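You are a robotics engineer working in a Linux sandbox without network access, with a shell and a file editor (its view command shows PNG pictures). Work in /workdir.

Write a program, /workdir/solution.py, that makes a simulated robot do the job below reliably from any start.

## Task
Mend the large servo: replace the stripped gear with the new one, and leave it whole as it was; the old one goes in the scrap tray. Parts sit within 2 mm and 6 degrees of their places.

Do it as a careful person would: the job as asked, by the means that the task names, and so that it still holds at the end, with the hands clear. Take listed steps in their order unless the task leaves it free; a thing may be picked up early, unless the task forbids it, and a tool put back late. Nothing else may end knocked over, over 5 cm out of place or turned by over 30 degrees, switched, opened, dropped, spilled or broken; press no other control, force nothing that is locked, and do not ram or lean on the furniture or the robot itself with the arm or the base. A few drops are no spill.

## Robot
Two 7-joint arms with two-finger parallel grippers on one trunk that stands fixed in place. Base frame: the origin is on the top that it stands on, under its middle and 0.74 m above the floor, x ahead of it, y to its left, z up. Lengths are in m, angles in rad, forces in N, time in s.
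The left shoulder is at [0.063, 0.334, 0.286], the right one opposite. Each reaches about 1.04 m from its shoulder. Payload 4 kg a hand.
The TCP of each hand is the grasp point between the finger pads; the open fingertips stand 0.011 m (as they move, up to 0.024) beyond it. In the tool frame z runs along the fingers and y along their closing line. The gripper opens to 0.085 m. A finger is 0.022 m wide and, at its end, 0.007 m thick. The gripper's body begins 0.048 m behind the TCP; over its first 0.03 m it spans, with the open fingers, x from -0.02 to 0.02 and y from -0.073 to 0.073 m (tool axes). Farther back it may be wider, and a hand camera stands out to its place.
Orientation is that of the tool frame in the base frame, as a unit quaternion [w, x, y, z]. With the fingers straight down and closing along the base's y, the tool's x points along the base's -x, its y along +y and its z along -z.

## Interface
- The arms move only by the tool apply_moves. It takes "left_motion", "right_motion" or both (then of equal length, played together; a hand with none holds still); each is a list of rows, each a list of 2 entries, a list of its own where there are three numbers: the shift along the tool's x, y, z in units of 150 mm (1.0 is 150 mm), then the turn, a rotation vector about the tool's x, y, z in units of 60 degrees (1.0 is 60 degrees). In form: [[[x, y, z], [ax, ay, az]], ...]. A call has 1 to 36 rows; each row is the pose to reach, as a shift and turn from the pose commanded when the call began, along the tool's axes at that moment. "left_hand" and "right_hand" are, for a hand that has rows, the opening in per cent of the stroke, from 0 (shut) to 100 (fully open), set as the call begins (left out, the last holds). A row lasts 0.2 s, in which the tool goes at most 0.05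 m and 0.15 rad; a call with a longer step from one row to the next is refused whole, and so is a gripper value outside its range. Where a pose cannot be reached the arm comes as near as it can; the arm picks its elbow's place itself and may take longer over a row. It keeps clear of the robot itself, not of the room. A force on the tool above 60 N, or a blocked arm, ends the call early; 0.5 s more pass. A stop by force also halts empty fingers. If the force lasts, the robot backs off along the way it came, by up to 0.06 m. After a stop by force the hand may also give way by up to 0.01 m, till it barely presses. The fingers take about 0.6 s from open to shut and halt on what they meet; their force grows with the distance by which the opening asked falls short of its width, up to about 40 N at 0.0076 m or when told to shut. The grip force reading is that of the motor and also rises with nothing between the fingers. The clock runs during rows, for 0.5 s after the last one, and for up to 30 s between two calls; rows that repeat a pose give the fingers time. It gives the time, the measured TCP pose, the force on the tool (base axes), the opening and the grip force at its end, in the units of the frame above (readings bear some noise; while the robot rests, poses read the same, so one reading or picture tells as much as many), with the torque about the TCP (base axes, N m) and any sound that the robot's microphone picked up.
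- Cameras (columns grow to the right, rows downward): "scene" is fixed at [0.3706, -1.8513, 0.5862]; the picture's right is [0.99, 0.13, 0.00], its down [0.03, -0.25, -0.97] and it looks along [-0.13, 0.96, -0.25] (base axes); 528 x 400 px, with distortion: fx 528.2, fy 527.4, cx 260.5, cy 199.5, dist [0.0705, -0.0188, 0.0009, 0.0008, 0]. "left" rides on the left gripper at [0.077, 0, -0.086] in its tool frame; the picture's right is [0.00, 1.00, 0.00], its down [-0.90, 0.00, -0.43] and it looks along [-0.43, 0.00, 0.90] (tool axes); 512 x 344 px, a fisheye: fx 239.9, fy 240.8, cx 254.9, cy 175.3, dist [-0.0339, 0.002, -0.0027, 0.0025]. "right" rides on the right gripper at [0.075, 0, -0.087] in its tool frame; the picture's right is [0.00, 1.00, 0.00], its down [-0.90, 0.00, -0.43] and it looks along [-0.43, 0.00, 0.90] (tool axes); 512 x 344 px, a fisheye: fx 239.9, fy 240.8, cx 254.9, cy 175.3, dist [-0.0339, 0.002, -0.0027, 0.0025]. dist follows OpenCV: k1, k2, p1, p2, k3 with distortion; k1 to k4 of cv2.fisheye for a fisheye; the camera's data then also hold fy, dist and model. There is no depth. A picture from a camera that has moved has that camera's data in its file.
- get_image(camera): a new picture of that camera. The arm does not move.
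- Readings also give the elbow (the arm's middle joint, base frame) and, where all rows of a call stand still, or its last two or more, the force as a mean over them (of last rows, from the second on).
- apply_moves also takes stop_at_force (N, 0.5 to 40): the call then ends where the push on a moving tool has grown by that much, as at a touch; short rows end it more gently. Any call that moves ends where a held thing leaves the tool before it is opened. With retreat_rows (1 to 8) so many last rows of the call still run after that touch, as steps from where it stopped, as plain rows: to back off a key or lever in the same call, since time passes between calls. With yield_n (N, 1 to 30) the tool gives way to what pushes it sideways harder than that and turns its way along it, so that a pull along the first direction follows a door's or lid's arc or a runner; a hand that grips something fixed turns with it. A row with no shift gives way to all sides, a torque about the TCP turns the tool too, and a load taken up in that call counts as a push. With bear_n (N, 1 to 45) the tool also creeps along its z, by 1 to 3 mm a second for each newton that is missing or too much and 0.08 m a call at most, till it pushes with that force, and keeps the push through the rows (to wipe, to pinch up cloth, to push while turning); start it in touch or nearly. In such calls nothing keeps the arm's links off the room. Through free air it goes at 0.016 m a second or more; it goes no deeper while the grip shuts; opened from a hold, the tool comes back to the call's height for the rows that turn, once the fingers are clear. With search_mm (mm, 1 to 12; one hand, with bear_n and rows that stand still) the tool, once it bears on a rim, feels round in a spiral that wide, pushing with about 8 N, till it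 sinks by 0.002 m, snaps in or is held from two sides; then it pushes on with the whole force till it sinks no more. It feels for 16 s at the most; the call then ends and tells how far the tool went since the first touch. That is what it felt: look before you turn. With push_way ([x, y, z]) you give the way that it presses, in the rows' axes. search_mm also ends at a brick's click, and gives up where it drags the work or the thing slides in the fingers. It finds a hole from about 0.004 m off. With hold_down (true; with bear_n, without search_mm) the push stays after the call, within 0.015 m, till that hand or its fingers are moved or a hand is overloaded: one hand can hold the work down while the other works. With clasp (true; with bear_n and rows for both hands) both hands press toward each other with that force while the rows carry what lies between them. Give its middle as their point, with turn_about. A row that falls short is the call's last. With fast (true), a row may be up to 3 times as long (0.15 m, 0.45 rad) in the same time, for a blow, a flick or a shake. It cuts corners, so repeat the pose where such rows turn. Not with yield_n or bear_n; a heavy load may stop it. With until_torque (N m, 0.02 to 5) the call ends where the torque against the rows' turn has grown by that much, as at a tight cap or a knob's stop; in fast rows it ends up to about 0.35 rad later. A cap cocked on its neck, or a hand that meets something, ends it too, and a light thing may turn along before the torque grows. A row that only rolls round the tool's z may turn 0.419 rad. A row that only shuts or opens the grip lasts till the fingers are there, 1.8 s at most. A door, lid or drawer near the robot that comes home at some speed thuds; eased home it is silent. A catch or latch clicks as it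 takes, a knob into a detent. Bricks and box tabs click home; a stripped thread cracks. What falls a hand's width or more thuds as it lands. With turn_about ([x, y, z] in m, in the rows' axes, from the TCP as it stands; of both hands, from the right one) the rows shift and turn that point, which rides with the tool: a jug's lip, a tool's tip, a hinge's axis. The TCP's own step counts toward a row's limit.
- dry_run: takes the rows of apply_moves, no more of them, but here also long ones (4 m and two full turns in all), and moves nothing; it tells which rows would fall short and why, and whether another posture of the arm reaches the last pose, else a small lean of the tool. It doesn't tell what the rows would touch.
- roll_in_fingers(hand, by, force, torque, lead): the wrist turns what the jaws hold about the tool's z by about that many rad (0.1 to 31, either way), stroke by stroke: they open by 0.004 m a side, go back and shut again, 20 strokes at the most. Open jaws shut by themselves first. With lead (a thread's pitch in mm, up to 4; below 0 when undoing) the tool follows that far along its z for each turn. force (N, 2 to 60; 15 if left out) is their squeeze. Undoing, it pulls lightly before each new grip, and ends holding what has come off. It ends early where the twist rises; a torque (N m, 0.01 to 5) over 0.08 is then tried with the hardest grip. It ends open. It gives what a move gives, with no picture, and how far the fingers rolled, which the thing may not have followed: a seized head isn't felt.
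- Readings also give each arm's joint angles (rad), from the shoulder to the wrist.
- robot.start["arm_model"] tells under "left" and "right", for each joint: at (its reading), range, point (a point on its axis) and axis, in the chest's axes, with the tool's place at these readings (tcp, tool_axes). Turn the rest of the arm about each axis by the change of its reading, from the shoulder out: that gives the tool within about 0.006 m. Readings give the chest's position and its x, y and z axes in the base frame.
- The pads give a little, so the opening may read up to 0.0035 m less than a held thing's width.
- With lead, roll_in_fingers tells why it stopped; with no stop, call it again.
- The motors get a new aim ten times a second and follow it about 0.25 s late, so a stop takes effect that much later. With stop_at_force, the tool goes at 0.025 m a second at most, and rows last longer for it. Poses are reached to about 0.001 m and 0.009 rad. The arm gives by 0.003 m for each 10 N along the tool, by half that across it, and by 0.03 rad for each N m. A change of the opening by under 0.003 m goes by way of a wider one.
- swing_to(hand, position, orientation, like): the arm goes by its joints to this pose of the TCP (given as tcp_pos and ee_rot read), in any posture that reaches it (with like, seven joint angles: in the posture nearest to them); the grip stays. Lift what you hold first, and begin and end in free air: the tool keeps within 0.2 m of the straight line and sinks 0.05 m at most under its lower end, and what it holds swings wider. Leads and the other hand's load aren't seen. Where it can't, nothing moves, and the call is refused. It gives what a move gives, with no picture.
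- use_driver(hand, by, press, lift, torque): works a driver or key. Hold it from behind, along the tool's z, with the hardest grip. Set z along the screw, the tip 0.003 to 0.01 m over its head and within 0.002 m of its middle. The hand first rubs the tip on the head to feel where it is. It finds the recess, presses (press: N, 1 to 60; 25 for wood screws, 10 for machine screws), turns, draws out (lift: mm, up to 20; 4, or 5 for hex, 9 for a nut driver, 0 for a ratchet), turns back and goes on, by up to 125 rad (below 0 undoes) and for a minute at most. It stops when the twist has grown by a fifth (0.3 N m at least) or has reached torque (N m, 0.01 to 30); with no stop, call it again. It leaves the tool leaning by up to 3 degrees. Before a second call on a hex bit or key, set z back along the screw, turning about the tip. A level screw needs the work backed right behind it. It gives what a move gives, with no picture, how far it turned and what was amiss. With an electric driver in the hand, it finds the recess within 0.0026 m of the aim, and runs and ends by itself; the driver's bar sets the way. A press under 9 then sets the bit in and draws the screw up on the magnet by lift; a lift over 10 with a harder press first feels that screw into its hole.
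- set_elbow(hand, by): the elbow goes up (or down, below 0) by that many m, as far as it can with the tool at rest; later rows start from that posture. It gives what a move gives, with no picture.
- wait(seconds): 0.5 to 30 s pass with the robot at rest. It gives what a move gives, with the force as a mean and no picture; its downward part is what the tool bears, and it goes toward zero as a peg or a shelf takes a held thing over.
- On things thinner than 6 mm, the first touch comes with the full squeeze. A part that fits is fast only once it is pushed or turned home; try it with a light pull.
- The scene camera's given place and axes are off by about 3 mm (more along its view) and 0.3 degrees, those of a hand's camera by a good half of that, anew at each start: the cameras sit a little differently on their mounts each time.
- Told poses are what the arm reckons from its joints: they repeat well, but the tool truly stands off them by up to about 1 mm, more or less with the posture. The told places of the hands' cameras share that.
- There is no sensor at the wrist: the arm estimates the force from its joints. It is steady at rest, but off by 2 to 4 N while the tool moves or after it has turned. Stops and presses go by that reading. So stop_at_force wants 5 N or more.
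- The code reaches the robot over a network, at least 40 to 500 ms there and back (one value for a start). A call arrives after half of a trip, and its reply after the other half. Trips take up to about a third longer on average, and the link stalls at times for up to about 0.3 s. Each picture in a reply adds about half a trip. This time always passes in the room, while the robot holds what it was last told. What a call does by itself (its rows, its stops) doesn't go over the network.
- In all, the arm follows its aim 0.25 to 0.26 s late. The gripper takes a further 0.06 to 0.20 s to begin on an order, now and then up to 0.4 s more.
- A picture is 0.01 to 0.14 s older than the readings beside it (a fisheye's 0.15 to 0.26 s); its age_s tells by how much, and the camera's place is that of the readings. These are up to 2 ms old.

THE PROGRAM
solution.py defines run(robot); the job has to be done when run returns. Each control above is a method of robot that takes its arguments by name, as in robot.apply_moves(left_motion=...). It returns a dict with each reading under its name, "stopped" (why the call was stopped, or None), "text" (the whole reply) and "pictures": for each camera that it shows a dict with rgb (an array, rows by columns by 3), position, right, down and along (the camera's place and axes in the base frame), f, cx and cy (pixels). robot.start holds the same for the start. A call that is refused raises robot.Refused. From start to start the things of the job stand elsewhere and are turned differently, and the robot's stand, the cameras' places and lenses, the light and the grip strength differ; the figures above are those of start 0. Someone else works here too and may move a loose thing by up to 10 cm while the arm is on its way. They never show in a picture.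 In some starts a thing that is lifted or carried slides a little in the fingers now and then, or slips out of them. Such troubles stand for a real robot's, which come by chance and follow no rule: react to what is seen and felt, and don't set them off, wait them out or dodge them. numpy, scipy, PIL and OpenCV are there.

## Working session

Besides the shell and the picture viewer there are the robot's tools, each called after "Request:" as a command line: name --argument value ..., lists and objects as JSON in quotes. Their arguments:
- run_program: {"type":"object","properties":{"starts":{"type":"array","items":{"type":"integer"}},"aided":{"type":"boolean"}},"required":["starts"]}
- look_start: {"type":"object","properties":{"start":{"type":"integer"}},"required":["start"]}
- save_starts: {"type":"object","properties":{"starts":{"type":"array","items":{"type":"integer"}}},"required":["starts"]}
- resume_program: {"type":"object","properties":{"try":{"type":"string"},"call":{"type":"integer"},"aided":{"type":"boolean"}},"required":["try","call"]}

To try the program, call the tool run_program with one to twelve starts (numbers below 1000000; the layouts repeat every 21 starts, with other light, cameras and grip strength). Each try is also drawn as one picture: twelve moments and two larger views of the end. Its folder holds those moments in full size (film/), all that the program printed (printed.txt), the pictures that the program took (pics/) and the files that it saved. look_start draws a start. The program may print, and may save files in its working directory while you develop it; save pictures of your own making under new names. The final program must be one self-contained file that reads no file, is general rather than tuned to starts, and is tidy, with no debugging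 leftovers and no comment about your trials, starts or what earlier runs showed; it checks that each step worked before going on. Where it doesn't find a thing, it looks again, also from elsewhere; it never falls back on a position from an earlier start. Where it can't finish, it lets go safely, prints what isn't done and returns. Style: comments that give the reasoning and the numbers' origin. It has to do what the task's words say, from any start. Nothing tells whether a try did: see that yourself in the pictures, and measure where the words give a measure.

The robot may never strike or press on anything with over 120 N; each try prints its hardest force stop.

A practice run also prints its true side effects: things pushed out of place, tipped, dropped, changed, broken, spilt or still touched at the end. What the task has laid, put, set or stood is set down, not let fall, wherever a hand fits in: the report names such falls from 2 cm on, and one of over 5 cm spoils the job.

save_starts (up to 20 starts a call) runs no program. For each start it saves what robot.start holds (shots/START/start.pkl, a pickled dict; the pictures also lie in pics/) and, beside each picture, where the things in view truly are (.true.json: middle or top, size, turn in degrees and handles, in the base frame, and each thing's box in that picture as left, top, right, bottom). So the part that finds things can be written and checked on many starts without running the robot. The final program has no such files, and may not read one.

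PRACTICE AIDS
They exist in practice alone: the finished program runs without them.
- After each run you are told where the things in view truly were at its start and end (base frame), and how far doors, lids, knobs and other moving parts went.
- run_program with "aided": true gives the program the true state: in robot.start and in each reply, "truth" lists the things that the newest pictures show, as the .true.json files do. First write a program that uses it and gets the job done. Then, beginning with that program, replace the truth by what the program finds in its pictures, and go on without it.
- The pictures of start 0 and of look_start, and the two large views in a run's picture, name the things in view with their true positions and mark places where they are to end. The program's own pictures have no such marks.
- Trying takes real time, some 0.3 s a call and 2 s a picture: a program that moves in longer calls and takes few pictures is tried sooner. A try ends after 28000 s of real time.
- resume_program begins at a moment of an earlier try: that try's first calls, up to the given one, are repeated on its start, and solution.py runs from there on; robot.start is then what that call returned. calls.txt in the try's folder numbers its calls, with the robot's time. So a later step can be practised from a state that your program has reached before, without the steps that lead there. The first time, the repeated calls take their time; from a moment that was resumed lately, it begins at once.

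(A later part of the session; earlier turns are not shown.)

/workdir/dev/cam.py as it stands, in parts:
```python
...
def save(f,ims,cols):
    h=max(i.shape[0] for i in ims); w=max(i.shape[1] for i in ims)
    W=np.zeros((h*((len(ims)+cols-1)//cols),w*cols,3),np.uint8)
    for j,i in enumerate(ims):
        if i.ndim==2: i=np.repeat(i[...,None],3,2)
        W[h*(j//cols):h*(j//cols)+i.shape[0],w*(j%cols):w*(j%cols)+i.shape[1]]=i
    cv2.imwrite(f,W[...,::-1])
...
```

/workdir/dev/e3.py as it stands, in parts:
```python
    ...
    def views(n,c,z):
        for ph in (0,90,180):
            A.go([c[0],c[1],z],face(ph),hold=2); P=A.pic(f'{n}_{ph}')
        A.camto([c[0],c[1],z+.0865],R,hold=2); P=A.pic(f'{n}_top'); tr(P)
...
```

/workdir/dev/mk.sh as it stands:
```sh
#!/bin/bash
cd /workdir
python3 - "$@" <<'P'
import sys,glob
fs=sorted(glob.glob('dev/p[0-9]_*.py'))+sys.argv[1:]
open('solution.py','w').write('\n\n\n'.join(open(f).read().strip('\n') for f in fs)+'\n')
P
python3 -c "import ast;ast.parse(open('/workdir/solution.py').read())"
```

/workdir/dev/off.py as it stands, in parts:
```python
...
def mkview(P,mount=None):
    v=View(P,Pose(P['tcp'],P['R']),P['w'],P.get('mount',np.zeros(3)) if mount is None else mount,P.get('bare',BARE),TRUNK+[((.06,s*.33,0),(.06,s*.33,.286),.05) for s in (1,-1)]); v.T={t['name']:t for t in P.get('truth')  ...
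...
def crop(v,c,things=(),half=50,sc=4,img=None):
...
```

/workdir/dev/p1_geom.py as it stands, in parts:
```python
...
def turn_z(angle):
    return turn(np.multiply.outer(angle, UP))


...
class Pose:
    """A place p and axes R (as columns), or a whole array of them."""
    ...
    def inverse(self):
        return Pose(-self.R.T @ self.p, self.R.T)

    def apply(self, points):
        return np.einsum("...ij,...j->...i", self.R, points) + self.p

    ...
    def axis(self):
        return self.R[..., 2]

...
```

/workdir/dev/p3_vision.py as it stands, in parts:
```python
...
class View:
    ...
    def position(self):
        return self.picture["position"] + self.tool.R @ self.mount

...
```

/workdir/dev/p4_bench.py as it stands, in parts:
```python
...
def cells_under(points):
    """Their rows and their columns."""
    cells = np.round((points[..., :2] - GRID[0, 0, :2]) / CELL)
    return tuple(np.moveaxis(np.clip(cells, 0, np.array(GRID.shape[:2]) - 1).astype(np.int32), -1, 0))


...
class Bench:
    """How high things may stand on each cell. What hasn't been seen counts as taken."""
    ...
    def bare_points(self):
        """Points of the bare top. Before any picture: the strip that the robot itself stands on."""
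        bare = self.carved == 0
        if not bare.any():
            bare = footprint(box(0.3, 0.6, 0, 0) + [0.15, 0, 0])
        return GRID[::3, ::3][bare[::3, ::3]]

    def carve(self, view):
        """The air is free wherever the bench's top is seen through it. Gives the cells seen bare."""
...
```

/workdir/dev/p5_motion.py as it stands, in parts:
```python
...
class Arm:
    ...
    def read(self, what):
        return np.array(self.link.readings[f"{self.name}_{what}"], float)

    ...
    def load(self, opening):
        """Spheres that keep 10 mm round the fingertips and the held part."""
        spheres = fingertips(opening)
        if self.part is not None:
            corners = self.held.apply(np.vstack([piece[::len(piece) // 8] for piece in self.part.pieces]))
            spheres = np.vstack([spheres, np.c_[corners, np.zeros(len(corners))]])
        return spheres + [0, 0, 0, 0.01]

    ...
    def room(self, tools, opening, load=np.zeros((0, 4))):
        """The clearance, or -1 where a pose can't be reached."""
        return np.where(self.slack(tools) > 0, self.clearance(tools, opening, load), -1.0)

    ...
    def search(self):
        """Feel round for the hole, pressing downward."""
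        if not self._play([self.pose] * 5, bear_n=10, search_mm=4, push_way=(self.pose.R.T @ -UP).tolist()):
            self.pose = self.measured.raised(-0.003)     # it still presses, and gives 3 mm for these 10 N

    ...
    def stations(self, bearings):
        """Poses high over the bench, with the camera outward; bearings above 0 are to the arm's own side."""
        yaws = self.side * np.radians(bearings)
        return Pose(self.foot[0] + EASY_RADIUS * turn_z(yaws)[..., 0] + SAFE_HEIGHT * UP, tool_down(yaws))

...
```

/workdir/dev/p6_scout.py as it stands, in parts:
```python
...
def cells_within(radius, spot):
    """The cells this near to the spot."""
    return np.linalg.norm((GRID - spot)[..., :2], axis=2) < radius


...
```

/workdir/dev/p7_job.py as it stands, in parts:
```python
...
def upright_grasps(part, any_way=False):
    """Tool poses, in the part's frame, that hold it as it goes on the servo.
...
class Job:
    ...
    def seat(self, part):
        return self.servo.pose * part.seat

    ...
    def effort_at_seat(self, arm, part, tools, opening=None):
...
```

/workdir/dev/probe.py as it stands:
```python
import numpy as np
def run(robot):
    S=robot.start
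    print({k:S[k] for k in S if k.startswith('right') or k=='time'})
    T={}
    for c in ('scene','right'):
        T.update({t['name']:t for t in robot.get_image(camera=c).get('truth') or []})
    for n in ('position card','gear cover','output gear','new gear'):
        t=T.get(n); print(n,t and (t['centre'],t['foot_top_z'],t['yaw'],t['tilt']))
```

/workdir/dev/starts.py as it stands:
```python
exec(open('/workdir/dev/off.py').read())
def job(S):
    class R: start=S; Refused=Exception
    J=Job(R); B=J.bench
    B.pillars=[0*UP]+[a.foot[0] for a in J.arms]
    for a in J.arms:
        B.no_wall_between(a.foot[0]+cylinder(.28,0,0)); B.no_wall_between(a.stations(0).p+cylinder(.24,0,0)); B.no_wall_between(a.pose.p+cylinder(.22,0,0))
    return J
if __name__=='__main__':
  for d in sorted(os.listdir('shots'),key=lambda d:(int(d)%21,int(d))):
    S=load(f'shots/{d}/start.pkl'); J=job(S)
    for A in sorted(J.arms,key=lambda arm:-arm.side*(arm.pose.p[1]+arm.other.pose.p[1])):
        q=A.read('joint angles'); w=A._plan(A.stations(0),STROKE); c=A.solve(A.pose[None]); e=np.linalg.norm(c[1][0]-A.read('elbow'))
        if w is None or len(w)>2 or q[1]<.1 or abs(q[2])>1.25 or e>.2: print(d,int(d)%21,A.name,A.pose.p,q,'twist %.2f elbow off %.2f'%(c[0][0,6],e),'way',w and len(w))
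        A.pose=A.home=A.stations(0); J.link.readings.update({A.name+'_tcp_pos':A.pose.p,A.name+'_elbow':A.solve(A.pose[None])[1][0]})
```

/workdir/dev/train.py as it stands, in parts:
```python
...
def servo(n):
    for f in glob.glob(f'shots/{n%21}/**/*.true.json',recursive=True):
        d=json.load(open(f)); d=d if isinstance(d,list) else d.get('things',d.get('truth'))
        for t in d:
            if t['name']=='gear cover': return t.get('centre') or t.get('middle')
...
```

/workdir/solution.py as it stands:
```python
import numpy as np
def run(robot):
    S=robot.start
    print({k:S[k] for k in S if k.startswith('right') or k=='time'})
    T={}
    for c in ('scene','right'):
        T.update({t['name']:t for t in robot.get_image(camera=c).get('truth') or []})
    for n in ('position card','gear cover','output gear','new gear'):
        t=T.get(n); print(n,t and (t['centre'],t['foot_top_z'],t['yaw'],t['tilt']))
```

Request:
resume_program --try "031_start6308" --call 20 --aided true

```text
start 6308: the program ran to its end; ended at 38 s after 2 calls; force stops 0; side effects: none; picture: runs/033_start6308/film.png
truly, at the start (base frame, m): new gear middle [0.204, 0.071, 0.008], turned -47.0 degrees; gear cover middle [0.127, 0.03, 0.062], turned -90.0 degrees; drive wheel middle [0.127, 0.014, 0.086], turned -90.0 degrees; scrap top [0.11, -0.124, 0.004], turned -65.0 degrees; leaflet middle [0.446, 0.055, 0.133], turned -92.0 degrees; trackball ball middle [0.28, -0.053, 0.025], turned 150.0 degrees; small dish middle [0.28, -0.053, 0.011], turned -113.0 degrees; position card middle [0.416, -0.435, 0.124], turned -90.0 degrees; scrap tray middle [0.11, -0.124, 0.012], turned -65.0 degrees
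truly, at the end (base frame, m): new gear middle [0.204, 0.071, 0.008], turned -47.0 degrees; gear cover middle [0.127, 0.03, 0.062], turned -90.0 degrees; drive wheel middle [0.127, 0.014, 0.086], turned -90.0 degrees; scrap top [0.11, -0.124, 0.004], turned -65.0 degrees; gear holder middle [0.13, 0.189, 0.011], turned -104.0 degrees; scrap tray middle [0.11, -0.124, 0.012], turned -65.0 degrees; trackball ball middle [0.28, -0.053, 0.025], turned 150.0 degrees; small dish middle [0.28, -0.053, 0.011], turned -113.0 degrees; puzzle piece middle [0.167, 0.615, 0.009], turned -88.0 degrees; puzzle piece middle [0.027, 0.615, 0.009], turned -93.0 degrees; puzzle piece middle [0.167, 0.518, 0.009], turned 179.0 degrees; leaflet middle [0.446, 0.055, 0.133], turned -92.0 degrees; puzzle piece middle [0.027, 0.421, 0.009], turned -177.0 degrees; small dish middle [0.177, 0.42, 0.011], turned -90.0 degrees; puzzle piece middle [0.027, 0.518, 0.009], turned -1.0 degrees
{'time': 37.7, 'right_tcp_pos': [0.0946, 0.1051, 0.1499], 'right_ee_rot': [0.0, -0.261, 0.965, -0.001], 'right_wrist_force': [1.5, -1.0, 0.8], 'right_moment': [0.27, 0.32, -0.01], 'right_grip_width': 0.0852, 'right_finger_force': 0.0, 'right_joint angles': [1.169, 0.531, -0.464, 1.768, 0.291, 0.913, 1.908], 'right_elbow': [0.148, -0.139, 0.65]}
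position card None
gear cover ([0.127, 0.03, 0.062], [0.049, 0.075], -90.0, 0)
output gear None
new gear ([0.204, 0.071, 0.008], [0.0, 0.016], -47.0, 0)
```

Request:
resume_program --try "031_start6308" --call 159 --aided true

```text
start 6308: the program ran to its end; ended at 274 s after 2 calls; force stops 0; side effects: sv cover is still touched; picture: runs/034_start6308/film.png
truly, at the start (base frame, m): new gear middle [0.204, 0.071, 0.008], turned -47.0 degrees; gear cover middle [0.127, 0.03, 0.062], turned -90.0 degrees; drive wheel middle [0.127, 0.014, 0.086], turned -90.0 degrees; scrap top [0.11, -0.124, 0.004], turned -65.0 degrees; leaflet middle [0.446, 0.055, 0.133], turned -92.0 degrees; trackball ball middle [0.28, -0.053, 0.025], turned 150.0 degrees; small dish middle [0.28, -0.053, 0.011], turned -113.0 degrees; position card middle [0.416, -0.435, 0.124], turned -90.0 degrees; scrap tray middle [0.11, -0.124, 0.012], turned -65.0 degrees
truly, at the end (base frame, m): new gear middle [0.127, 0.033, 0.06], turned -138.0 degrees; gear cover middle [0.093, 0.041, 0.078], turned 0.0 degrees; drive wheel middle [0.239, 0.02, 0.008], turned -120.0 degrees; stripped gear middle [0.112, -0.124, 0.012], turned -91.0 degrees; gear holder middle [0.13, 0.189, 0.011], turned -104.0 degrees; scrap tray middle [0.11, -0.124, 0.012], turned -65.0 degrees; trackball ball middle [0.28, -0.053, 0.025], turned 150.0 degrees; small dish middle [0.28, -0.053, 0.011], turned -113.0 degrees; leaflet middle [0.446, 0.055, 0.133], turned -92.0 degrees; puzzle piece middle [0.167, 0.615, 0.009], turned -88.0 degrees; puzzle piece middle [0.027, 0.615, 0.009], turned -93.0 degrees; puzzle piece middle [0.167, 0.518, 0.009], turned 179.0 degrees; puzzle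 piece middle [0.027, 0.518, 0.009], turned -1.0 degrees; small dish middle [0.177, 0.42, 0.011], turned -90.0 degrees; puzzle piece middle [0.027, 0.421, 0.009], turned -177.0 degrees
{'time': 274.0, 'right_tcp_pos': [0.1259, 0.0462, 0.1042], 'right_ee_rot': [-0.004, 0.708, 0.706, -0.007], 'right_wrist_force': [-2.8, -4.8, 7.4], 'right_mean force': [0.65, -0.01, 7.52], 'right_moment': [0.25, -0.12, -0.07], 'right_grip_width': 0.0028, 'right_finger_force': 16.0, 'right_joint angles': [1.309, 0.473, -0.099, 2.005, 0.049, 0.672, 0.134], 'right_elbow': [0.115, -0.147, 0.661], "right joints allow a turn about the tool's z of": [4.014, -4.014]}
position card None
gear cover ([0.093, 0.041, 0.078], [0.062, 0.095], 0.0, 172)
output gear None
new gear ([0.127, 0.033, 0.06], [0.052, 0.068], -138.0, 1)
```

```bash
cd /workdir && python3 - <<'E'
import cv2,glob,numpy as np
from PIL import Image, ImageDraw
fs=sorted(glob.glob('runs/031_start6308/film/*.png'))
g=lambda f: cv2.GaussianBlur(cv2.imread(f,0).astype(np.float32),(0,0),1.2)
ref=g(fs[1])[165:205,368:388]
for f in fs+[sorted(glob.glob('runs/032_start6308/film/*.png'))[-1]]:
    im=g(f)[157:213,360:396]
    r=cv2.matchTemplate(cv2.resize(im,None,fx=8,fy=8,interpolation=cv2.INTER_CUBIC),cv2.resize(ref,None,fx=8,fy=8,interpolation=cv2.INTER_CUBIC),cv2.TM_CCOEFF_NORMED)
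    _,m,_,l=cv2.minMaxLoc(r); print(f[5:8],f[-12:],round(m,2),np.array(l)/8-8)
W=Image.new('RGB',(3*512,2*344))
for i,n in enumerate(('095','100','107','181','220','258')):
    im=Image.open(f'runs/031_start6308/pics/{n}_right.png').crop((128,110,384,282)).resize((512,344),Image.LANCZOS); ImageDraw.Draw(im).text((3,3),n,fill='yellow'); W.paste(im,((i%3)*512,(i//3)*344))
W.save('dev/chk_6308b.png')
E
tail -8 runs/032_start6308/log.txt; grep -n -A32 "STEP mount gear cover" runs/032_start6308/log.txt | cut -c1-230 | head -24
```

```text
031 lm/00_0s.png 0.42 [0.25 0.25]
031 m/01_24s.png 1.0 [0. 0.]
031 m/02_50s.png 0.47 [1.25  0.625]
031 m/03_78s.png 0.73 [0.125 0.125]
031 /04_100s.png 0.74 [0.125 0.125]
031 /05_128s.png 0.77 [0.125 0.125]
031 /06_162s.png 0.77 [0.125 0.125]
031 /07_203s.png 0.78 [0.125 0.125]
031 /08_255s.png 0.74 [0.125 0.125]
031 /09_338s.png 0.75 [0.125 0.125]
031 /10_427s.png 0.76 [0.125 0.125]
031 /11_518s.png 0.88 [ 1.    -0.625]
032 /11_306s.png 0.88 [ 0.    -0.125]
[191 296s]   in_tray True TRUE [0.112, -0.124, 0.012] z [0.004, 0.02] yaw -105.0 tilt 0
[191 296s] STEP clear_away cpu 13
[191 296s]   roundabout 4 0.2s [ 21.2  47.9  12.5 233.6   0.   -0. ] [ 36.  -18.8  32.    0.    0.   -0. ]
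[192 299s]     r travel<go_home<clear_away 11 [230.6 -66.4 186.4] yaw 135.8 tilt 178.2 err [ 0.  -0.3  0.1] F [-0.4 -1.8 -0.5] w 85.0 elb 21 q 0.20 -0.22 0.09 0.89 1.26
[193 302s]     r travel<go_home<clear_away 11 [ 334.2 -150.9  268. ] yaw 52.8 tilt 177.2 err [ 0.1 -0.5  0.4] F [ 1.5 -1.7 -1. ] w 85.0 elb 3 q 0.08 0.06 0.05 1.14 0.29
[194 305s]     r travel<go_home<clear_away 16 [ 370.7 -509.9  320.8] yaw -30.2 tilt 179.9 err [-1.1  0.1  0.8] F [-0.7 -0.1 -1.5] w 85.0 elb 29 q 0.14 0.70 -0.09 1.34 0.12
[195 306s]     r travel<go_home<clear_away 2 [ 371.7 -510.5  319.9] yaw -30.2 tilt 179.9 err [-0.1 -0.5 -0.1] F [-1.1  0.8 -0.9] w 85.0 elb 29 q 0.14 0.70 -0.09 1.34 0.12
[195 306s] END cpu 13
146:[147 230s] STEP mount gear cover cpu 12
147-[149 232s]     r travel<pick<mount 9 [236.3 196.3  80.9] yaw 98.0 tilt 179.9 err [ 0.  -0.2 -0.1] F [-2.6 -1.9 -1. ] w 56.4 elb 19 q 0.81 -0.07 0.07 0.93 0.42
148-[150 232s]   look 29 right
149-[150 232s]   confirm gear cover True [237.9 183.6   0. ] yaw -81.7 tilt 0.0 match 1.07 sight 1.00 TRUE [0.238, 0.184, 0.013] z [0.0, 0.026] yaw -81.0 tilt 0
150-[151 233s]     r slide<pick<mount 2 [236.2 195.7  61.6] yaw 98.0 tilt 179.9 err [0.1 0.3 0.6] F [-1.3 -0.2 -0.1] w 56.0 elb 19 q 0.83 -0.07 0.07 0.89 0.41
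151-[152 235s]     r feel<pick<mount 6 [236.2 195.7  30.6] yaw 98.0 tilt 179.8 err [ 0.1  0.3 -0.4] F [ 1.5 -1.   0.6] w 56.0 elb 19 q 0.88 -0.07 0.08 0.82 0.41
152-[153 237s]     r set_fingers<pick<mount 3 [235.7 195.8  31.4] yaw 98.5 tilt 179.8 err [-0.4  0.4  0.4] F [ 1.8 -0.6 -0.1] w 36.0 elb 20 q 0.88 -0.07 0.08 0.83 0.41
153-[154 240s]     r slide<back_off<pick 11 [235.6 196.5  82. ] yaw 98.5 tilt 179.8 err [-0.7 -0.   1. ] F [-0.9 -0.7 -1.5] w 36.0 elb 21 q 0.81 -0.09 0.08 0.93 0.41
154-[155 243s]     r travel<mount<persist 15 [126.9  43.3 129.8] yaw 89.7 tilt 179.7 err [-0.3 -0.1 -0.6] F [ 0.1  0.8 -0.7] w 36.0 elb 18 q 0.41 -0.09 0.06 0.73 0.12
155-[156 243s]   look 30 right holding [126.8  31.   98.3] yaw -90.5 tilt 0.3 TRUE [0.127, 0.031, 0.111] z [0.098, 0.125] yaw -90.0 tilt 0
156-[156 243s]   insert gear cover [127.2  43.4  80.4] yaw 89.5 tilt 179.8
157-[157 245s]     r feel<insert<mount 6 [126.7  43.2 102.3] yaw 89.7 tilt 179.7 err [-0.5 -0.2 -0.1] F [ 0.6 -1.3  1.1] w 36.0 elb 14 q 0.47 -0.06 0.04 0.65 0.13
158-[158 246s]     r slide<insert<mount 1 [127.5  43.7 101.9] yaw 89.7 tilt 179.7 err [-0.1  0.  -0.5] F [ 0.5 -1.6  1.3] w 36.0 elb 14 q 0.47 -0.06 0.04 0.65 0.13
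159-[159 248s]     r feel<insert<mount 15 [127.8  43.3  89. ] yaw 89.7 tilt 179.7 err [ 0.2 -0.4 -0. ] F [1.2 1.6 1.2] w 36.0 elb 15 q 0.49 -0.06 0.05 0.61 0.13 stopped in row 10 (right hand): the force on the tool changed by as m
160-[160 254s]     r search<insert<mount 5 [126.6  41.9  79.4] yaw 89.4 tilt 178.4 err [0. 0. 0.] F [-0.2  1.6  0.3] w 36.0 elb 14 q 0.50 -0.06 0.05 0.53 0.12 the right tool went since the first touch: [-0.0009, -0.0015, -0.0092] 
161-[161 255s]     r set_fingers<let_go<mount 3 [126.7  41.9  79.3] yaw 89.4 tilt 178.4 err [ 0.1  0.  -0.1] F [ 0.   1.3 -0.7] w 46.4 elb 14 q 0.50 -0.06 0.05 0.53 0.12
162-[162 257s]     r slide<back_off<let_go 5 [127.6  43.6 131. ] yaw 89.4 tilt 179.7 err [0.4 0.2 0.6] F [ 1.1  1.2 -2.5] w 46.4 elb 15 q 0.41 -0.07 0.05 0.74 0.12
163-[162 257s] STEP mount drive wheel cpu 12
164-[164 259s]     r travel<pick<mount 6 [238.9  20.   79. ] yaw 104.5 tilt 179.8 err [-0.7 -0.2  0. ] F [ 0.2 -0.9 -1.5] w 46.4 elb 28 q 0.54 -0.13 0.13 0.60 0.60
165-[165 259s]   look 31 right
166-[165 259s]   confirm drive wheel True [240.1  20.2   0. ] yaw -120.5 tilt 0.0 match 0.92 sight 1.00 TRUE [0.24, 0.02, 0.008] z [0.0, 0.015] yaw -120.0 tilt 0
167-[166 260s]     r slide<pick<mount 2 [240.   20.2  60.1] yaw 104.5 tilt 179.8 err [-0.1  0.   1.1] F [ 0.5 -1.1  0.3] w 46.0 elb 27 q 0.58 -0.13 0.14 0.55 0.59
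168-[167 262s]     r feel<pick<mount 6 [239.8  20.1  29.4] yaw 104.5 tilt 179.8 err [-0.3 -0.1  0.4] F [-0.9  2.9 -1.3] w 46.0 elb 26 q 0.65 -0.11 0.16 0.46 0.58
169-[168 263s]     r set_fingers<pick<mount 3 [239.8  20.1  29.5] yaw 104.5 tilt 179.8 err [-0.3 -0.1  0.5] F [-0.5  2.8 -1.4] w 28.0 elb 26 q 0.65 -0.11 0.16 0.46 0.58
```

View /workdir/dev/chk_6308b.png

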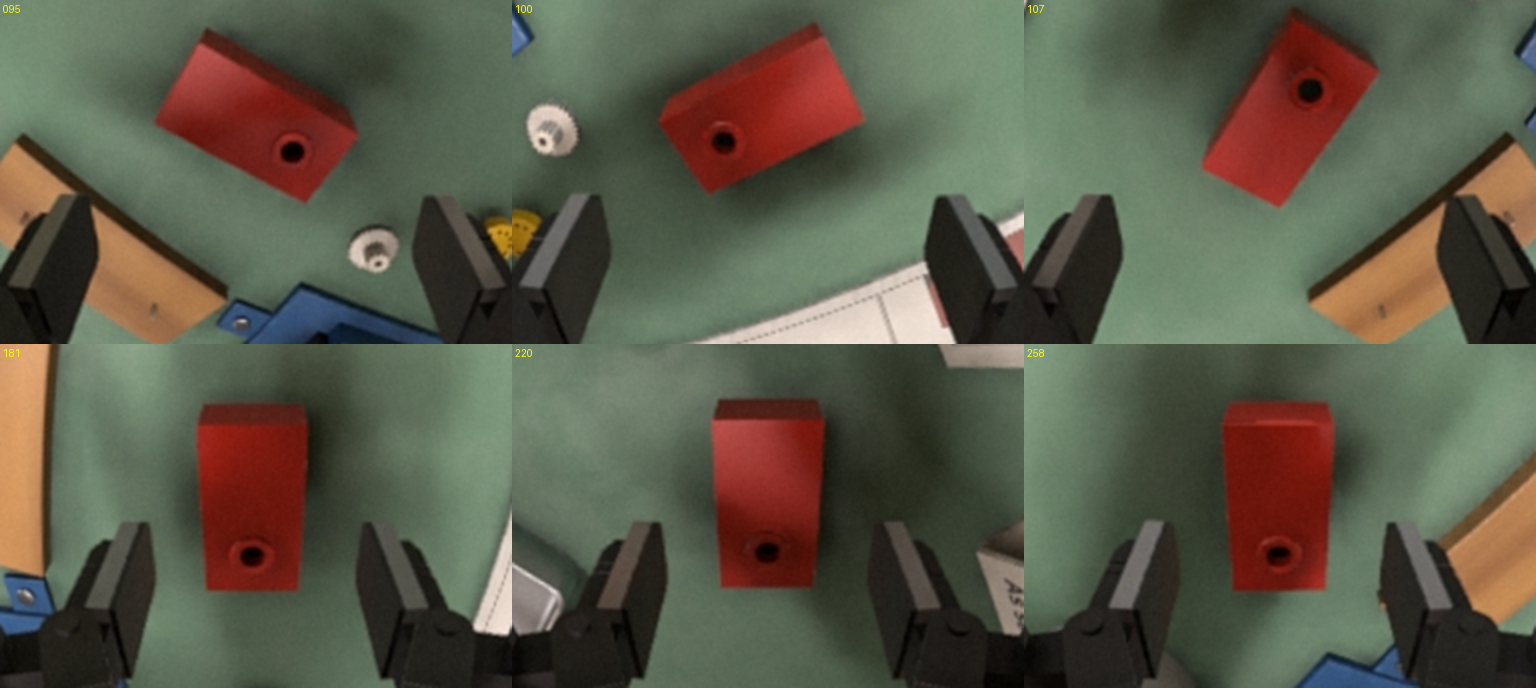

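```bash
cd /workdir && cat > dev/mapchk.py <<'E'
exec(open('/workdir/dev/off.py').read())
import json
from PIL import Image
run=sys.argv[1]
V=load(run+'/views.pkl'); B=Bench([]); maps=[]
for i,P in enumerate(V):
    P['bare']=B.bare_points(); v=mkview(P); B.carve(v)
    if i in(1,2,5,len(V)-1): maps.append(B.carved.copy())
T={}
for P in V: T.update({t['name']:t for t in P.get('truth') or []})
for n in('position card','leaflet'): print({k:v for k,v in T[n].items() if k!='box'})
ims=[]
for m in maps:
    im=cv2.applyColorMap((m/TALLEST*255).astype(np.uint8),cv2.COLORMAP_JET)[...,::-1]
    im=cv2.resize(np.ascontiguousarray(im),None,fx=3,fy=3,interpolation=cv2.INTER_NEAREST)
    for n in('position card','leaflet'):
        t=T[n]; s=t['size']; c=Pose(t['centre'],turn_z(np.radians(t['yaw']))).apply(np.array([[a*s[0]/2,b*s[1]/2,0] for a,b in((1,1),(1,-1),(-1,-1),(-1,1))]))
        r,cc=cells_under(c); cv2.polylines(im,[np.c_[cc,r]*3+1],True,(255,255,255),1)
    ims.append(im[3*60:3*160,3*50:3*270])
a=np.vstack([np.hstack(ims[:2]),np.hstack(ims[2:])])
if len(sys.argv)>2:
    f=np.hstack([np.array(Image.open(f).convert('RGB').crop((270,210,402,300)).resize((660,450),Image.LANCZOS)) for f in sys.argv[2:]]); a=np.vstack([a,f])
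Image.fromarray(a).save('dev/chk_map.png')
E
python3 dev/mapchk.py runs/032_start6308 runs/031_start6308/film/08_255s.png runs/031_start6308/film/10_427s.png
```

```text
{'name': 'position card', 'centre': [0.416, -0.435, 0.124], 'size': [0.4, 0.183, 0.248], 'yaw': -90.0, 'tilt': 0, 'foot_top_z': [0.0, 0.248]}
{'name': 'leaflet', 'centre': [0.446, 0.055, 0.133], 'size': [0.42, 0.193, 0.265], 'yaw': -92.0, 'tilt': 0, 'foot_top_z': [0.0, 0.265]}
```

View /workdir/dev/chk_map.png

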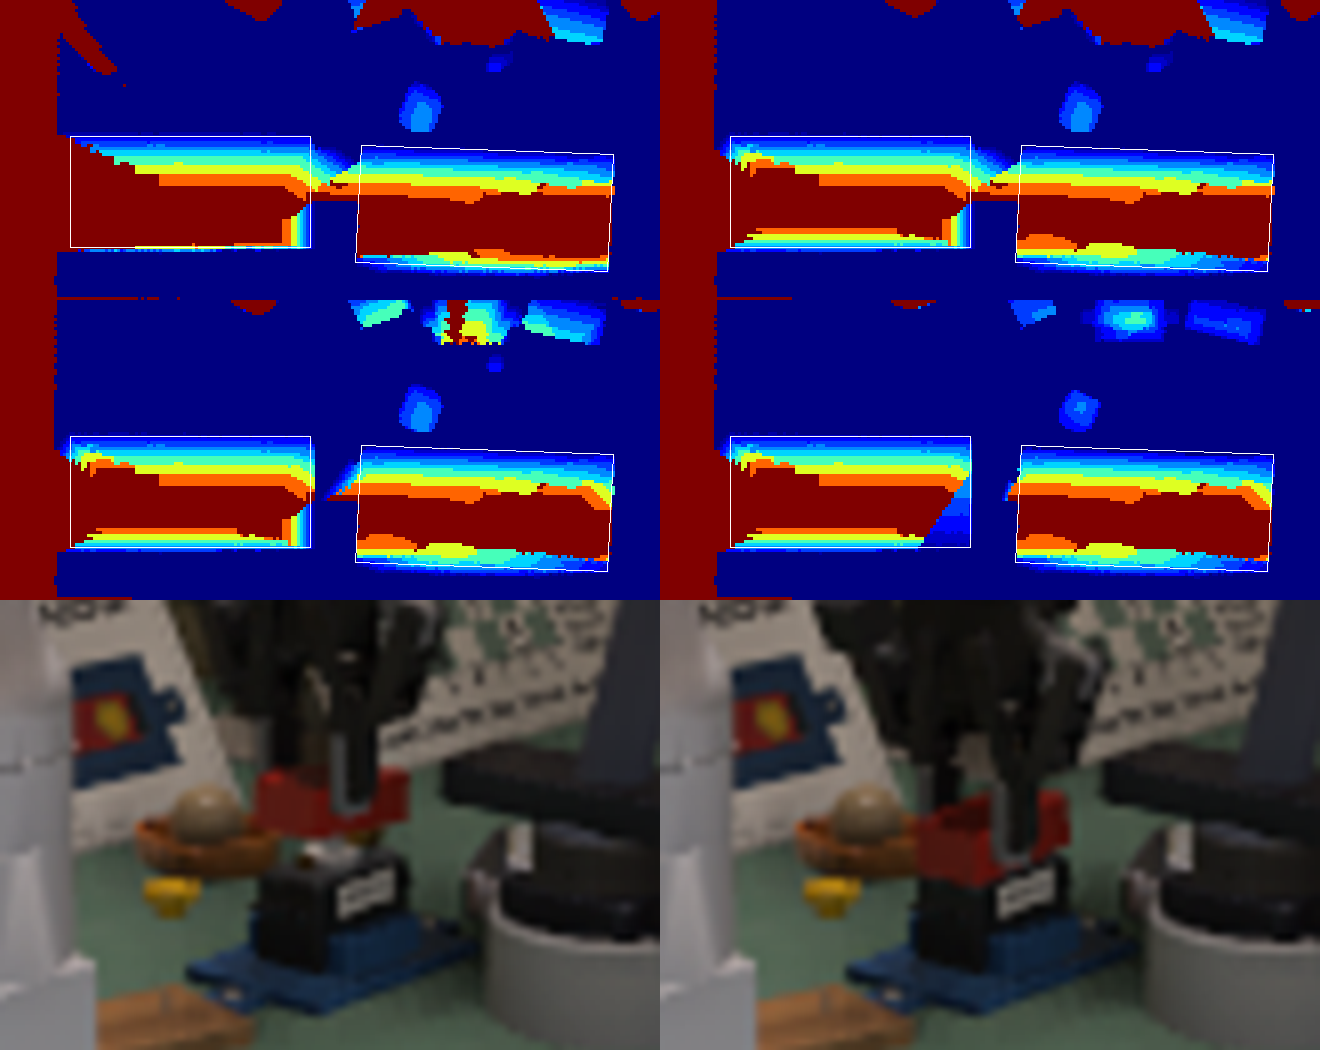

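```bash
cd /workdir
python3 - <<'E'
import glob,re
for r in sorted(glob.glob('runs/02[1-9]_*')+glob.glob('runs/03[01]_*')):
    try: L=[l.split() for l in open(r+'/calls.txt')]
    except: continue
    t=[float(l[1]) for l in L]; d=[(round(b-a),l[0]) for a,b,l in zip(t,t[1:],L[1:]) if b-a>8 and l[3]=='apply_moves']
    if d: print(r[5:],int(r.split('start')[1])%21,len(L),' '.join(f'{a}s@{b}' for a,b in d),end=' | ')
print()
for f in sorted(glob.glob('runs/01[6-9]_*/log.txt')+glob.glob('runs/0[23]*/log.txt')):
    s=open(f).read().split('\n')
    for i,l in enumerate(s):
        if 'insert gear cover' in l:
            g=[float(x) for x in re.search(r'cover \[(.*?)\]',l).group(1).split()]; o=[]
            for m in s[i+1:]:
                if '<insert' not in m: break
                if ' feel<' in m or ' search<' in m:
                    z=float(re.search(r'\d+ \[(.*?)\]',m).group(1).split()[2]); o.append(('S' if ' search<' in m else 'f')+'%.1f'%(z-g[2]))
            print(f[5:-8],int(f.split('start')[1][:-8])%21,g[:2],l.split('tilt')[1],*o[1:])
E
sed -n '/^def make_parts/,$p' dev/p2_parts.py
```

```text
021_start176 8 189 9s@61 | 022_start1008 0 230 9s@190 | 022_start1012 4 204 8s@169 | 022_start1014 6 223 17s@174 9s@190 | 022_start1016 8 189 15s@148 17s@152 | 022_start1019 11 207 8s@173 | 022_start1020 12 227 12s@194 | 023_start1017 9 185 9s@148 | 023_start1018 10 213 17s@161 | 023_start1022 14 187 8s@151 | 023_start1024 16 198 12s@161 | 023_start1026 18 199 8s@165 | 023_start1028 20 182 10s@149 | 024_start1063 13 258 17s@208 10s@227 | 025_start2100 0 212 14s@180 | 025_start2134 13 235 8s@201 | 025_start2155 13 179 9s@149 | 030_start2112 12 216 10s@170 12s@184 | 030_start4211 11 209 11s@178 | 031_start6300 0 232 18s@181 13s@196 | 031_start6306 6 193 9s@157 | 031_start6308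 8 261 17s@163 17s@167 17s@171 17s@197 17s@201 17s@205 | 031_start6310 10 182 9s@149 | 
016_start133 7 [176.2, 30.6]  179.8 f16.2 S8.3 f8.6 S2.6 f2.6 S-0.1
016_start134 8 [127.1, 42.2]  179.8 f8.3 S0.7 f-0.1
016_start135 9 [178.2, 30.3]  179.8 f8.3 S0.0
018_start126 0 [123.5, -215.0]  160.0 f8.5 S-0.1
018_start131 5 [127.7, 41.9]  179.5 f3.4 S-1.5 f-0.3 S-1.1 f-0.5 S-1.3 f-0.7 S-0.9 f-0.7 S-1.1
018_start131 5 [127.4, 43.0]  179.5 f8.3 S2.5 f-0.2
018_start136 10 [176.6, 30.2]  179.8 f0.2
018_start139 13 [176.0, 31.4]  180.0 f8.5 S2.7 f3.0 S0.0
018_start140 14 [177.4, 31.0]  179.8 f8.3 S0.3
018_start142 16 [126.4, 41.2]  179.8 f8.2 S0.2
018_start143 17 [176.5, 30.3]  179.9 f8.4 S2.6 f-0.2
018_start144 18 [176.7, 29.2]  179.8 f7.9 S-0.2
018_start145 19 [176.8, 80.8]  179.9 f8.7 S0.4
018_start146 20 [176.4, 29.9]  179.9 f8.2 S2.2 f5.5 S-0.1
020_start168 0 [123.0, -215.4]  160.1 f16.1 S9.1 f8.4 S2.1 f1.2 S-0.2
020_start170 2 [173.0, 521.1]  169.8 f0.2
020_start178 10 [177.6, 31.3]  179.8 f8.5 S2.8 f2.9 S0.1
020_start184 16 [127.0, 41.9]  179.8 f8.2 S-0.4
020_start187 19 [177.2, 79.8]  179.9 f8.8 S3.0 f0.3
032_start6308 8 [127.2, 43.4]  179.8 f8.6 S-1.0
def make_parts():
    """The wheel, the cover, the output gear, the stripped gear and the new gear."""
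    middle_gear = dict(pieces=[cylinder(0.0245, 0, 0.006), cylinder(0.0105, 0.006, 0.016)],
                       holes=[(0, 0.016, 0.004, 1), (0, 0, 0.004, -1)],
                       seat=(MIDDLE_X, 0, DECK), grip=0.01, tips=0.008, engages=0.016)
    return (Part("drive wheel", "yellow", [cylinder(0.015, 0, 0.0075), cylinder(0.028, 0.0075, 0.0155)],
                 holes=[(0, 0, 0.0075, -1)],
                 seat=(OUTPUT_X, 0, 0.078), grip=0.028, tips=0.005, engages=0.008, snaps=True),
            Part("gear cover", "red", [box(0.068, 0.036, 0, 0.0235), cylinder(0.015, 0.0235, 0.026, OUTPUT_X)],
                 holes=[(OUTPUT_X, 0.026, 0.009, 1)],
                 seat=(0, 0, 0.049), grip=0.036, tips=0.007, engages=0.017, snaps=True),
            Part("output gear", "yellow", [cylinder(0.0243, 0.0065, 0.0125), cylinder(0.008, 0.0125, 0.026),
                                           cylinder(0.0062, 0.026, 0.0335)],
                 hubs=[cylinder(0.011, 0, 0.0065)], seat=(OUTPUT_X, 0, DECK), grip=0.008, tips=0.0185, engages=0.012),
            Part("stripped gear", "plain", **middle_gear),
            Part("new gear", "plain", **middle_gear))


def make_servo():
    """What stays when it is stripped down: lugs, base plate, clamps, tabs, case and pins."""
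    return Thing("servo", "blue",
                 [box(0.16, 0.023, 0, 0.006), box(0.12, 0.08, 0, 0.006), box(0.06, 0.052, 0, 0.024),
                  box(0.088, 0.028, 0.032, 0.037), box(0.068, 0.036, 0, DECK), box(0.046, 0.006, DECK, 0.068)])


def make_tray():
    tray = Thing("scrap tray", "steel",
                 [np.vstack([rounded(0.092, 0.072, 0.01, 0.0), rounded(0.1, 0.08, 0.01, 0.024)])])
    tray.solids = [box(0.1, 0.08, 0, TRAY_FLOOR - 0.002)]
    for side in (-1, 1):
        tray.solids += [box(0.006, 0.08, 0, 0.024) + [side * 0.047, 0, 0],
                        box(0.1, 0.006, 0, 0.024) + [0, side * 0.037, 0]]
    return tray
```

```bash
cd /workdir && cat > dev/cov.py <<'E'
__name__='x'
exec(open('/workdir/dev/starts.py').read())
for d,p,yaw in ((8,(.127,.03),-90),(1,(.177,.03),-90),(12,(.127,.08),-90),(0,(.123,-.23),90),(2,(.173,.52),90)):
    J=job(load(f'shots/{d}/start.pkl')); B=J.bench; B.carved[:]=0; B.indoors[:]=True
    J.servo.pose=Pose([*p,0],turn_z(np.radians(yaw)))
    for a in J.arms: a.home=a.stations(30)
    G=upright_grasps(J.cover); T=J.seat(J.cover)*G
    for a in J.arms:
      for op in(.056,.046,.042):
        e=J.effort_at_seat(a,J.cover,T,op); r=a.room(T,op)
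        k=[i for i in np.argsort(e)[:7] if np.isfinite(e[i])]
        if k: print(d,a.name,op,' | '.join(f'x{G.p[i,0]*1000:+.0f} y{np.degrees(G[i].yaw):.0f} l{np.degrees(np.arcsin(G.axis[i,0])):+.0f} e{e[i]:.1f} r{r[i]*1000:.0f}' for i in k))
E
python3 dev/cov.py
```

```text
8 left 0.056 x-12 y0 l+0 e2.2 r3 | x-13 y0 l+10 e2.7 r9 | x-1 y0 l+10 e2.8 r1 | x-13 y180 l+10 e3.5 r9
8 left 0.046 x-12 y0 l+0 e2.0 r5 | x-13 y0 l+10 e2.5 r10 | x-1 y0 l+10 e2.6 r3 | x-11 y0 l-10 e3.2 r1 | x-13 y180 l+10 e3.3 r10
8 left 0.042 x-12 y0 l+0 e1.9 r5 | x-13 y0 l+10 e2.4 r11 | x-1 y0 l+10 e2.5 r4 | x-11 y0 l-10 e3.0 r2 | x-13 y180 l+10 e3.2 r11
8 right 0.056 x-13 y180 l+10 e2.2 r9 | x-12 y180 l+0 e2.2 r3 | x-15 y180 l+20 e2.3 r14 | x-1 y180 l+10 e2.6 r1 | x-3 y180 l+20 e2.8 r5
8 right 0.046 x-13 y180 l+10 e2.0 r10 | x-12 y180 l+0 e2.0 r5 | x-15 y180 l+20 e2.2 r16 | x-1 y180 l+10 e2.4 r3 | x-3 y180 l+20 e2.6 r7 | x-11 y180 l-10 e3.2 r1 | x+9 y180 l+20 e3.8 r0
8 right 0.042 x-12 y180 l+0 e1.9 r5 | x-13 y180 l+10 e1.9 r11 | x-15 y180 l+20 e2.2 r16 | x-1 y180 l+10 e2.3 r4 | x-3 y180 l+20 e2.5 r8 | x-11 y180 l-10 e3.0 r2 | x+9 y180 l+20 e3.7 r1
1 left 0.056 x+0 y0 l+0 e0.0 r26 | x-12 y0 l+0 e0.6 r26 | x+12 y0 l+0 e0.6 r26 | x+1 y0 l-10 e0.8 r27 | x-1 y0 l+10 e0.8 r27 | x+11 y0 l+10 e1.2 r27 | x-11 y0 l-10 e1.2 r27
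1 left 0.046 x+0 y0 l+0 e0.0 r21 | x-12 y0 l+0 e0.6 r21 | x+12 y0 l+0 e0.6 r21 | x+1 y0 l-10 e0.8 r22 | x-1 y0 l+10 e0.8 r22 | x+11 y0 l+10 e1.2 r22 | x-11 y0 l-10 e1.2 r22
1 left 0.042 x+0 y0 l+0 e0.0 r19 | x-12 y0 l+0 e0.6 r19 | x+12 y0 l+0 e0.6 r19 | x+1 y0 l-10 e0.8 r20 | x-1 y0 l+10 e0.8 r20 | x+11 y0 l+10 e1.2 r20 | x-11 y0 l-10 e1.2 r20
1 right 0.056 x+0 y180 l+0 e0.0 r26 | x-12 y180 l+0 e0.6 r26 | x+12 y180 l+0 e0.6 r26 | x-1 y180 l+10 e0.8 r27 | x+1 y180 l-10 e0.8 r27 | x+11 y180 l+10 e1.2 r27 | x-11 y180 l-10 e1.2 r27
1 right 0.046 x+0 y180 l+0 e0.0 r21 | x-12 y180 l+0 e0.6 r21 | x+12 y180 l+0 e0.6 r21 | x-1 y180 l+10 e0.8 r22 | x+1 y180 l-10 e0.8 r22 | x+11 y180 l+10 e1.2 r22 | x-11 y180 l-10 e1.2 r22
1 right 0.042 x+0 y180 l+0 e0.0 r19 | x-12 y180 l+0 e0.6 r19 | x+12 y180 l+0 e0.6 r19 | x-1 y180 l+10 e0.8 r20 | x+1 y180 l-10 e0.8 r20 | x+11 y180 l+10 e1.2 r20 | x-11 y180 l-10 e1.2 r20
12 left 0.056 x+0 y0 l+0 e0.1 r26 | x+12 y0 l+0 e0.6 r23 | x+1 y0 l-10 e0.8 r26 | x-12 y0 l+0 e0.9 r26 | x-11 y0 l-10 e1.2 r27 | x+13 y0 l-10 e1.4 r16 | x+3 y0 l-20 e1.6 r19
12 left 0.046 x+0 y0 l+0 e0.1 r21 | x+12 y0 l+0 e0.6 r21 | x+1 y0 l-10 e0.8 r22 | x-12 y0 l+0 e0.9 r21 | x-11 y0 l-10 e1.2 r22 | x+13 y0 l-10 e1.4 r18 | x+3 y0 l-20 e1.6 r21
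12 left 0.042 x+0 y0 l+0 e0.1 r19 | x+12 y0 l+0 e0.6 r19 | x+1 y0 l-10 e0.8 r20 | x-12 y0 l+0 e0.9 r19 | x-11 y0 l-10 e1.2 r20 | x+13 y0 l-10 e1.4 r18 | x+3 y0 l-20 e1.6 r20
12 right 0.056 x+0 y180 l+0 e0.0 r26 | x+12 y180 l+0 e0.6 r23 | x-12 y180 l+0 e0.6 r26 | x-1 y180 l+10 e0.8 r27 | x+1 y180 l-10 e0.8 r26 | x+11 y180 l+10 e1.2 r27 | x-11 y180 l-10 e1.2 r27
12 right 0.046 x+0 y180 l+0 e0.0 r21 | x+12 y180 l+0 e0.6 r21 | x-12 y180 l+0 e0.6 r21 | x-1 y180 l+10 e0.8 r22 | x+1 y180 l-10 e0.8 r22 | x+11 y180 l+10 e1.2 r22 | x-11 y180 l-10 e1.2 r22
12 right 0.042 x+0 y180 l+0 e0.0 r19 | x+12 y180 l+0 e0.6 r19 | x-12 y180 l+0 e0.6 r19 | x-1 y180 l+10 e0.8 r20 | x+1 y180 l-10 e0.8 r20 | x+11 y180 l+10 e1.2 r20 | x-11 y180 l-10 e1.2 r20
0 left 0.056 x+15 y180 l-20 e2.7 r11 | x+3 y180 l-20 e3.3 r2
0 left 0.046 x+15 y180 l-20 e2.7 r11 | x+3 y180 l-20 e3.3 r2
0 left 0.042 x+15 y180 l-20 e2.7 r11 | x+3 y180 l-20 e3.3 r2
2 left 0.056 x+1 y0 l-10 e0.8 r27 | x-11 y0 l-10 e1.3 r27 | x+12 y0 l+0 e1.3 r26 | x+13 y0 l-10 e1.4 r27 | x+3 y0 l-20 e1.6 r27 | x-9 y0 l-20 e1.8 r27 | x+15 y0 l-20 e2.2 r27
2 left 0.046 x+1 y0 l-10 e0.8 r22 | x-11 y0 l-10 e1.3 r22 | x+12 y0 l+0 e1.3 r21 | x+13 y0 l-10 e1.4 r22 | x+3 y0 l-20 e1.6 r22 | x-9 y0 l-20 e1.8 r22 | x+15 y0 l-20 e2.2 r22
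2 left 0.042 x+1 y0 l-10 e0.8 r20 | x-11 y0 l-10 e1.3 r20 | x+12 y0 l+0 e1.3 r19 | x+13 y0 l-10 e1.4 r20 | x+3 y0 l-20 e1.6 r20 | x-9 y0 l-20 e1.8 r20 | x+15 y0 l-20 e2.2 r20
```

```bash
cd /workdir && cat > dev/tent.py <<'E'
exec(open('/workdir/dev/off.py').read())
TH=(0,.6,.8,1.0)
for run in sorted(glob.glob('runs/01[468]_*/views.pkl')+glob.glob('runs/020_*/views.pkl')+glob.glob('runs/032*/views.pkl')):
    V=load(run); T={}
    for P in V: T.update({t['name']:t for t in P.get('truth') or [] if t['name'] not in T})
    true=np.zeros(GRID.shape[:2])
    for n in('position card','leaflet'):
        if n not in T: continue
        t=T[n]; s=t['size']; L=Pose(t['centre'],turn_z(np.radians(t['yaw']))).inverse().apply(GRID); u=L[...,1]+s[1]/2
        true=np.maximum(true,np.interp(u,[0,s[2]*.466,s[1]],[0,s[2],0])*(np.abs(L[...,0])<s[0]/2-.008))
    B=Bench([]); M={th:B.carved.copy() for th in TH}; early=None
    for i,P in enumerate(V[:45]):
        P['bare']=B.bare_points(); v=mkview(P); old=B.carved; B.carved=np.full_like(old,TALLEST); B.carve(v); new=B.carved; B.carved=np.minimum(old,new)
        d=np.linalg.norm((GRID-v.position)[...,:2],axis=2)
        for th in TH: M[th]=np.where(v.position[2]-new>th*d,np.minimum(M[th],new),M[th])
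        if i==5: early={th:M[th].copy() for th in TH}
    c=np.array(T['gear cover']['centre']); near=cells_within(.3,c)
    print(run[5:-10],int(run.split('start')[1][:-10])%21,'wrong cells',[int(((true-M[th])>.04).sum()) for th in TH],'lost near servo after survey',[int(((early[th]-early[0]>.04)&near&(true==0)).sum()) for th in TH[1:]],'end',[int(((M[th]-M[0]>.04)&near&(true==0)).sum()) for th in TH[1:]])
E
timeout 570 python3 dev/tent.py
```

```text
014_start126 0 wrong cells [131, 109, 73, 0] lost near servo after survey [20, 179, 914] end [33, 197, 968]
014_start129 3 wrong cells [120, 64, 64, 0] lost near servo after survey [0, 33, 82] end [7, 32, 92]
014_start137 11 wrong cells [0, 0, 0, 0] lost near servo after survey [1, 90, 283] end [4, 35, 102]
014_start138 12 wrong cells [192, 147, 146, 104] lost near servo after survey [70, 335, 534] end [40, 181, 351]
016_start131 5 wrong cells [252, 194, 78, 16] lost near servo after survey [16, 103, 291] end [11, 65, 283]
016_start133 7 wrong cells [198, 158, 134, 0] lost near servo after survey [13, 190, 302] end [11, 59, 207]
016_start134 8 wrong cells [74, 74, 74, 15] lost near servo after survey [1, 55, 226] end [8, 53, 211]
016_start135 9 wrong cells [74, 74, 74, 0] lost near servo after survey [25, 304, 436] end [5, 101, 245]
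018_start126 0 wrong cells [129, 111, 63, 0] lost near servo after survey [15, 164, 637] end [97, 225, 689]
018_start131 5 wrong cells [143, 69, 69, 13] lost near servo after survey [2, 120, 301] end [56, 111, 310]
018_start136 10 wrong cells [211, 73, 73, 1] lost near servo after survey [0, 116, 290] end [6, 75, 180]
018_start139 13 wrong cells [99, 72, 72, 0] lost near servo after survey [49, 79, 293] end [6, 39, 196]
018_start140 14 wrong cells [0, 0, 0, 0] lost near servo after survey [30, 164, 230] end [7, 28, 103]
018_start142 16 wrong cells [12, 0, 0, 0] lost near servo after survey [6, 96, 279] end [32, 91, 224]
018_start143 17 wrong cells [54, 54, 54, 0] lost near servo after survey [11, 30, 216] end [12, 73, 168]
018_start144 18 wrong cells [86, 71, 71, 0] lost near servo after survey [0, 58, 150] end [3, 13, 47]
018_start145 19 wrong cells [48, 48, 48, 23] lost near servo after survey [1, 90, 243] end [7, 105, 218]
018_start146 20 wrong cells [128, 105, 104, 0] lost near servo after survey [72, 155, 349] end [16, 58, 194]
020_start168 0 wrong cells [177, 95, 0, 0] lost near servo after survey [43, 207, 875] end [54, 159, 587]
020_start170 2 wrong cells [248, 56, 33, 11] lost near servo after survey [15, 84, 398] end [57, 141, 461]
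020_start173 5 wrong cells [167, 20, 20, 20] lost near servo after survey [0, 71, 803] end [27, 135, 359]
020_start176 8 wrong cells [16, 16, 16, 16] lost near servo after survey [0, 33, 466] end [41, 131, 349]
020_start178 10 wrong cells [49, 3, 3, 0] lost near servo after survey [6, 170, 236] end [37, 64, 125]
020_start180 12 wrong cells [278, 229, 220, 175] lost near servo after survey [2, 86, 858] end [12, 89, 284]
020_start184 16 wrong cells [66, 66, 33, 18] lost near servo after survey [8, 32, 678] end [54, 99, 300]
020_start187 19 wrong cells [0, 0, 0, 0] lost near servo after survey [0, 73, 278] end [6, 45, 199]
032_start6308 8 wrong cells [131, 14, 14, 14] lost near servo after survey [0, 53, 526] end [21, 70, 251]
```

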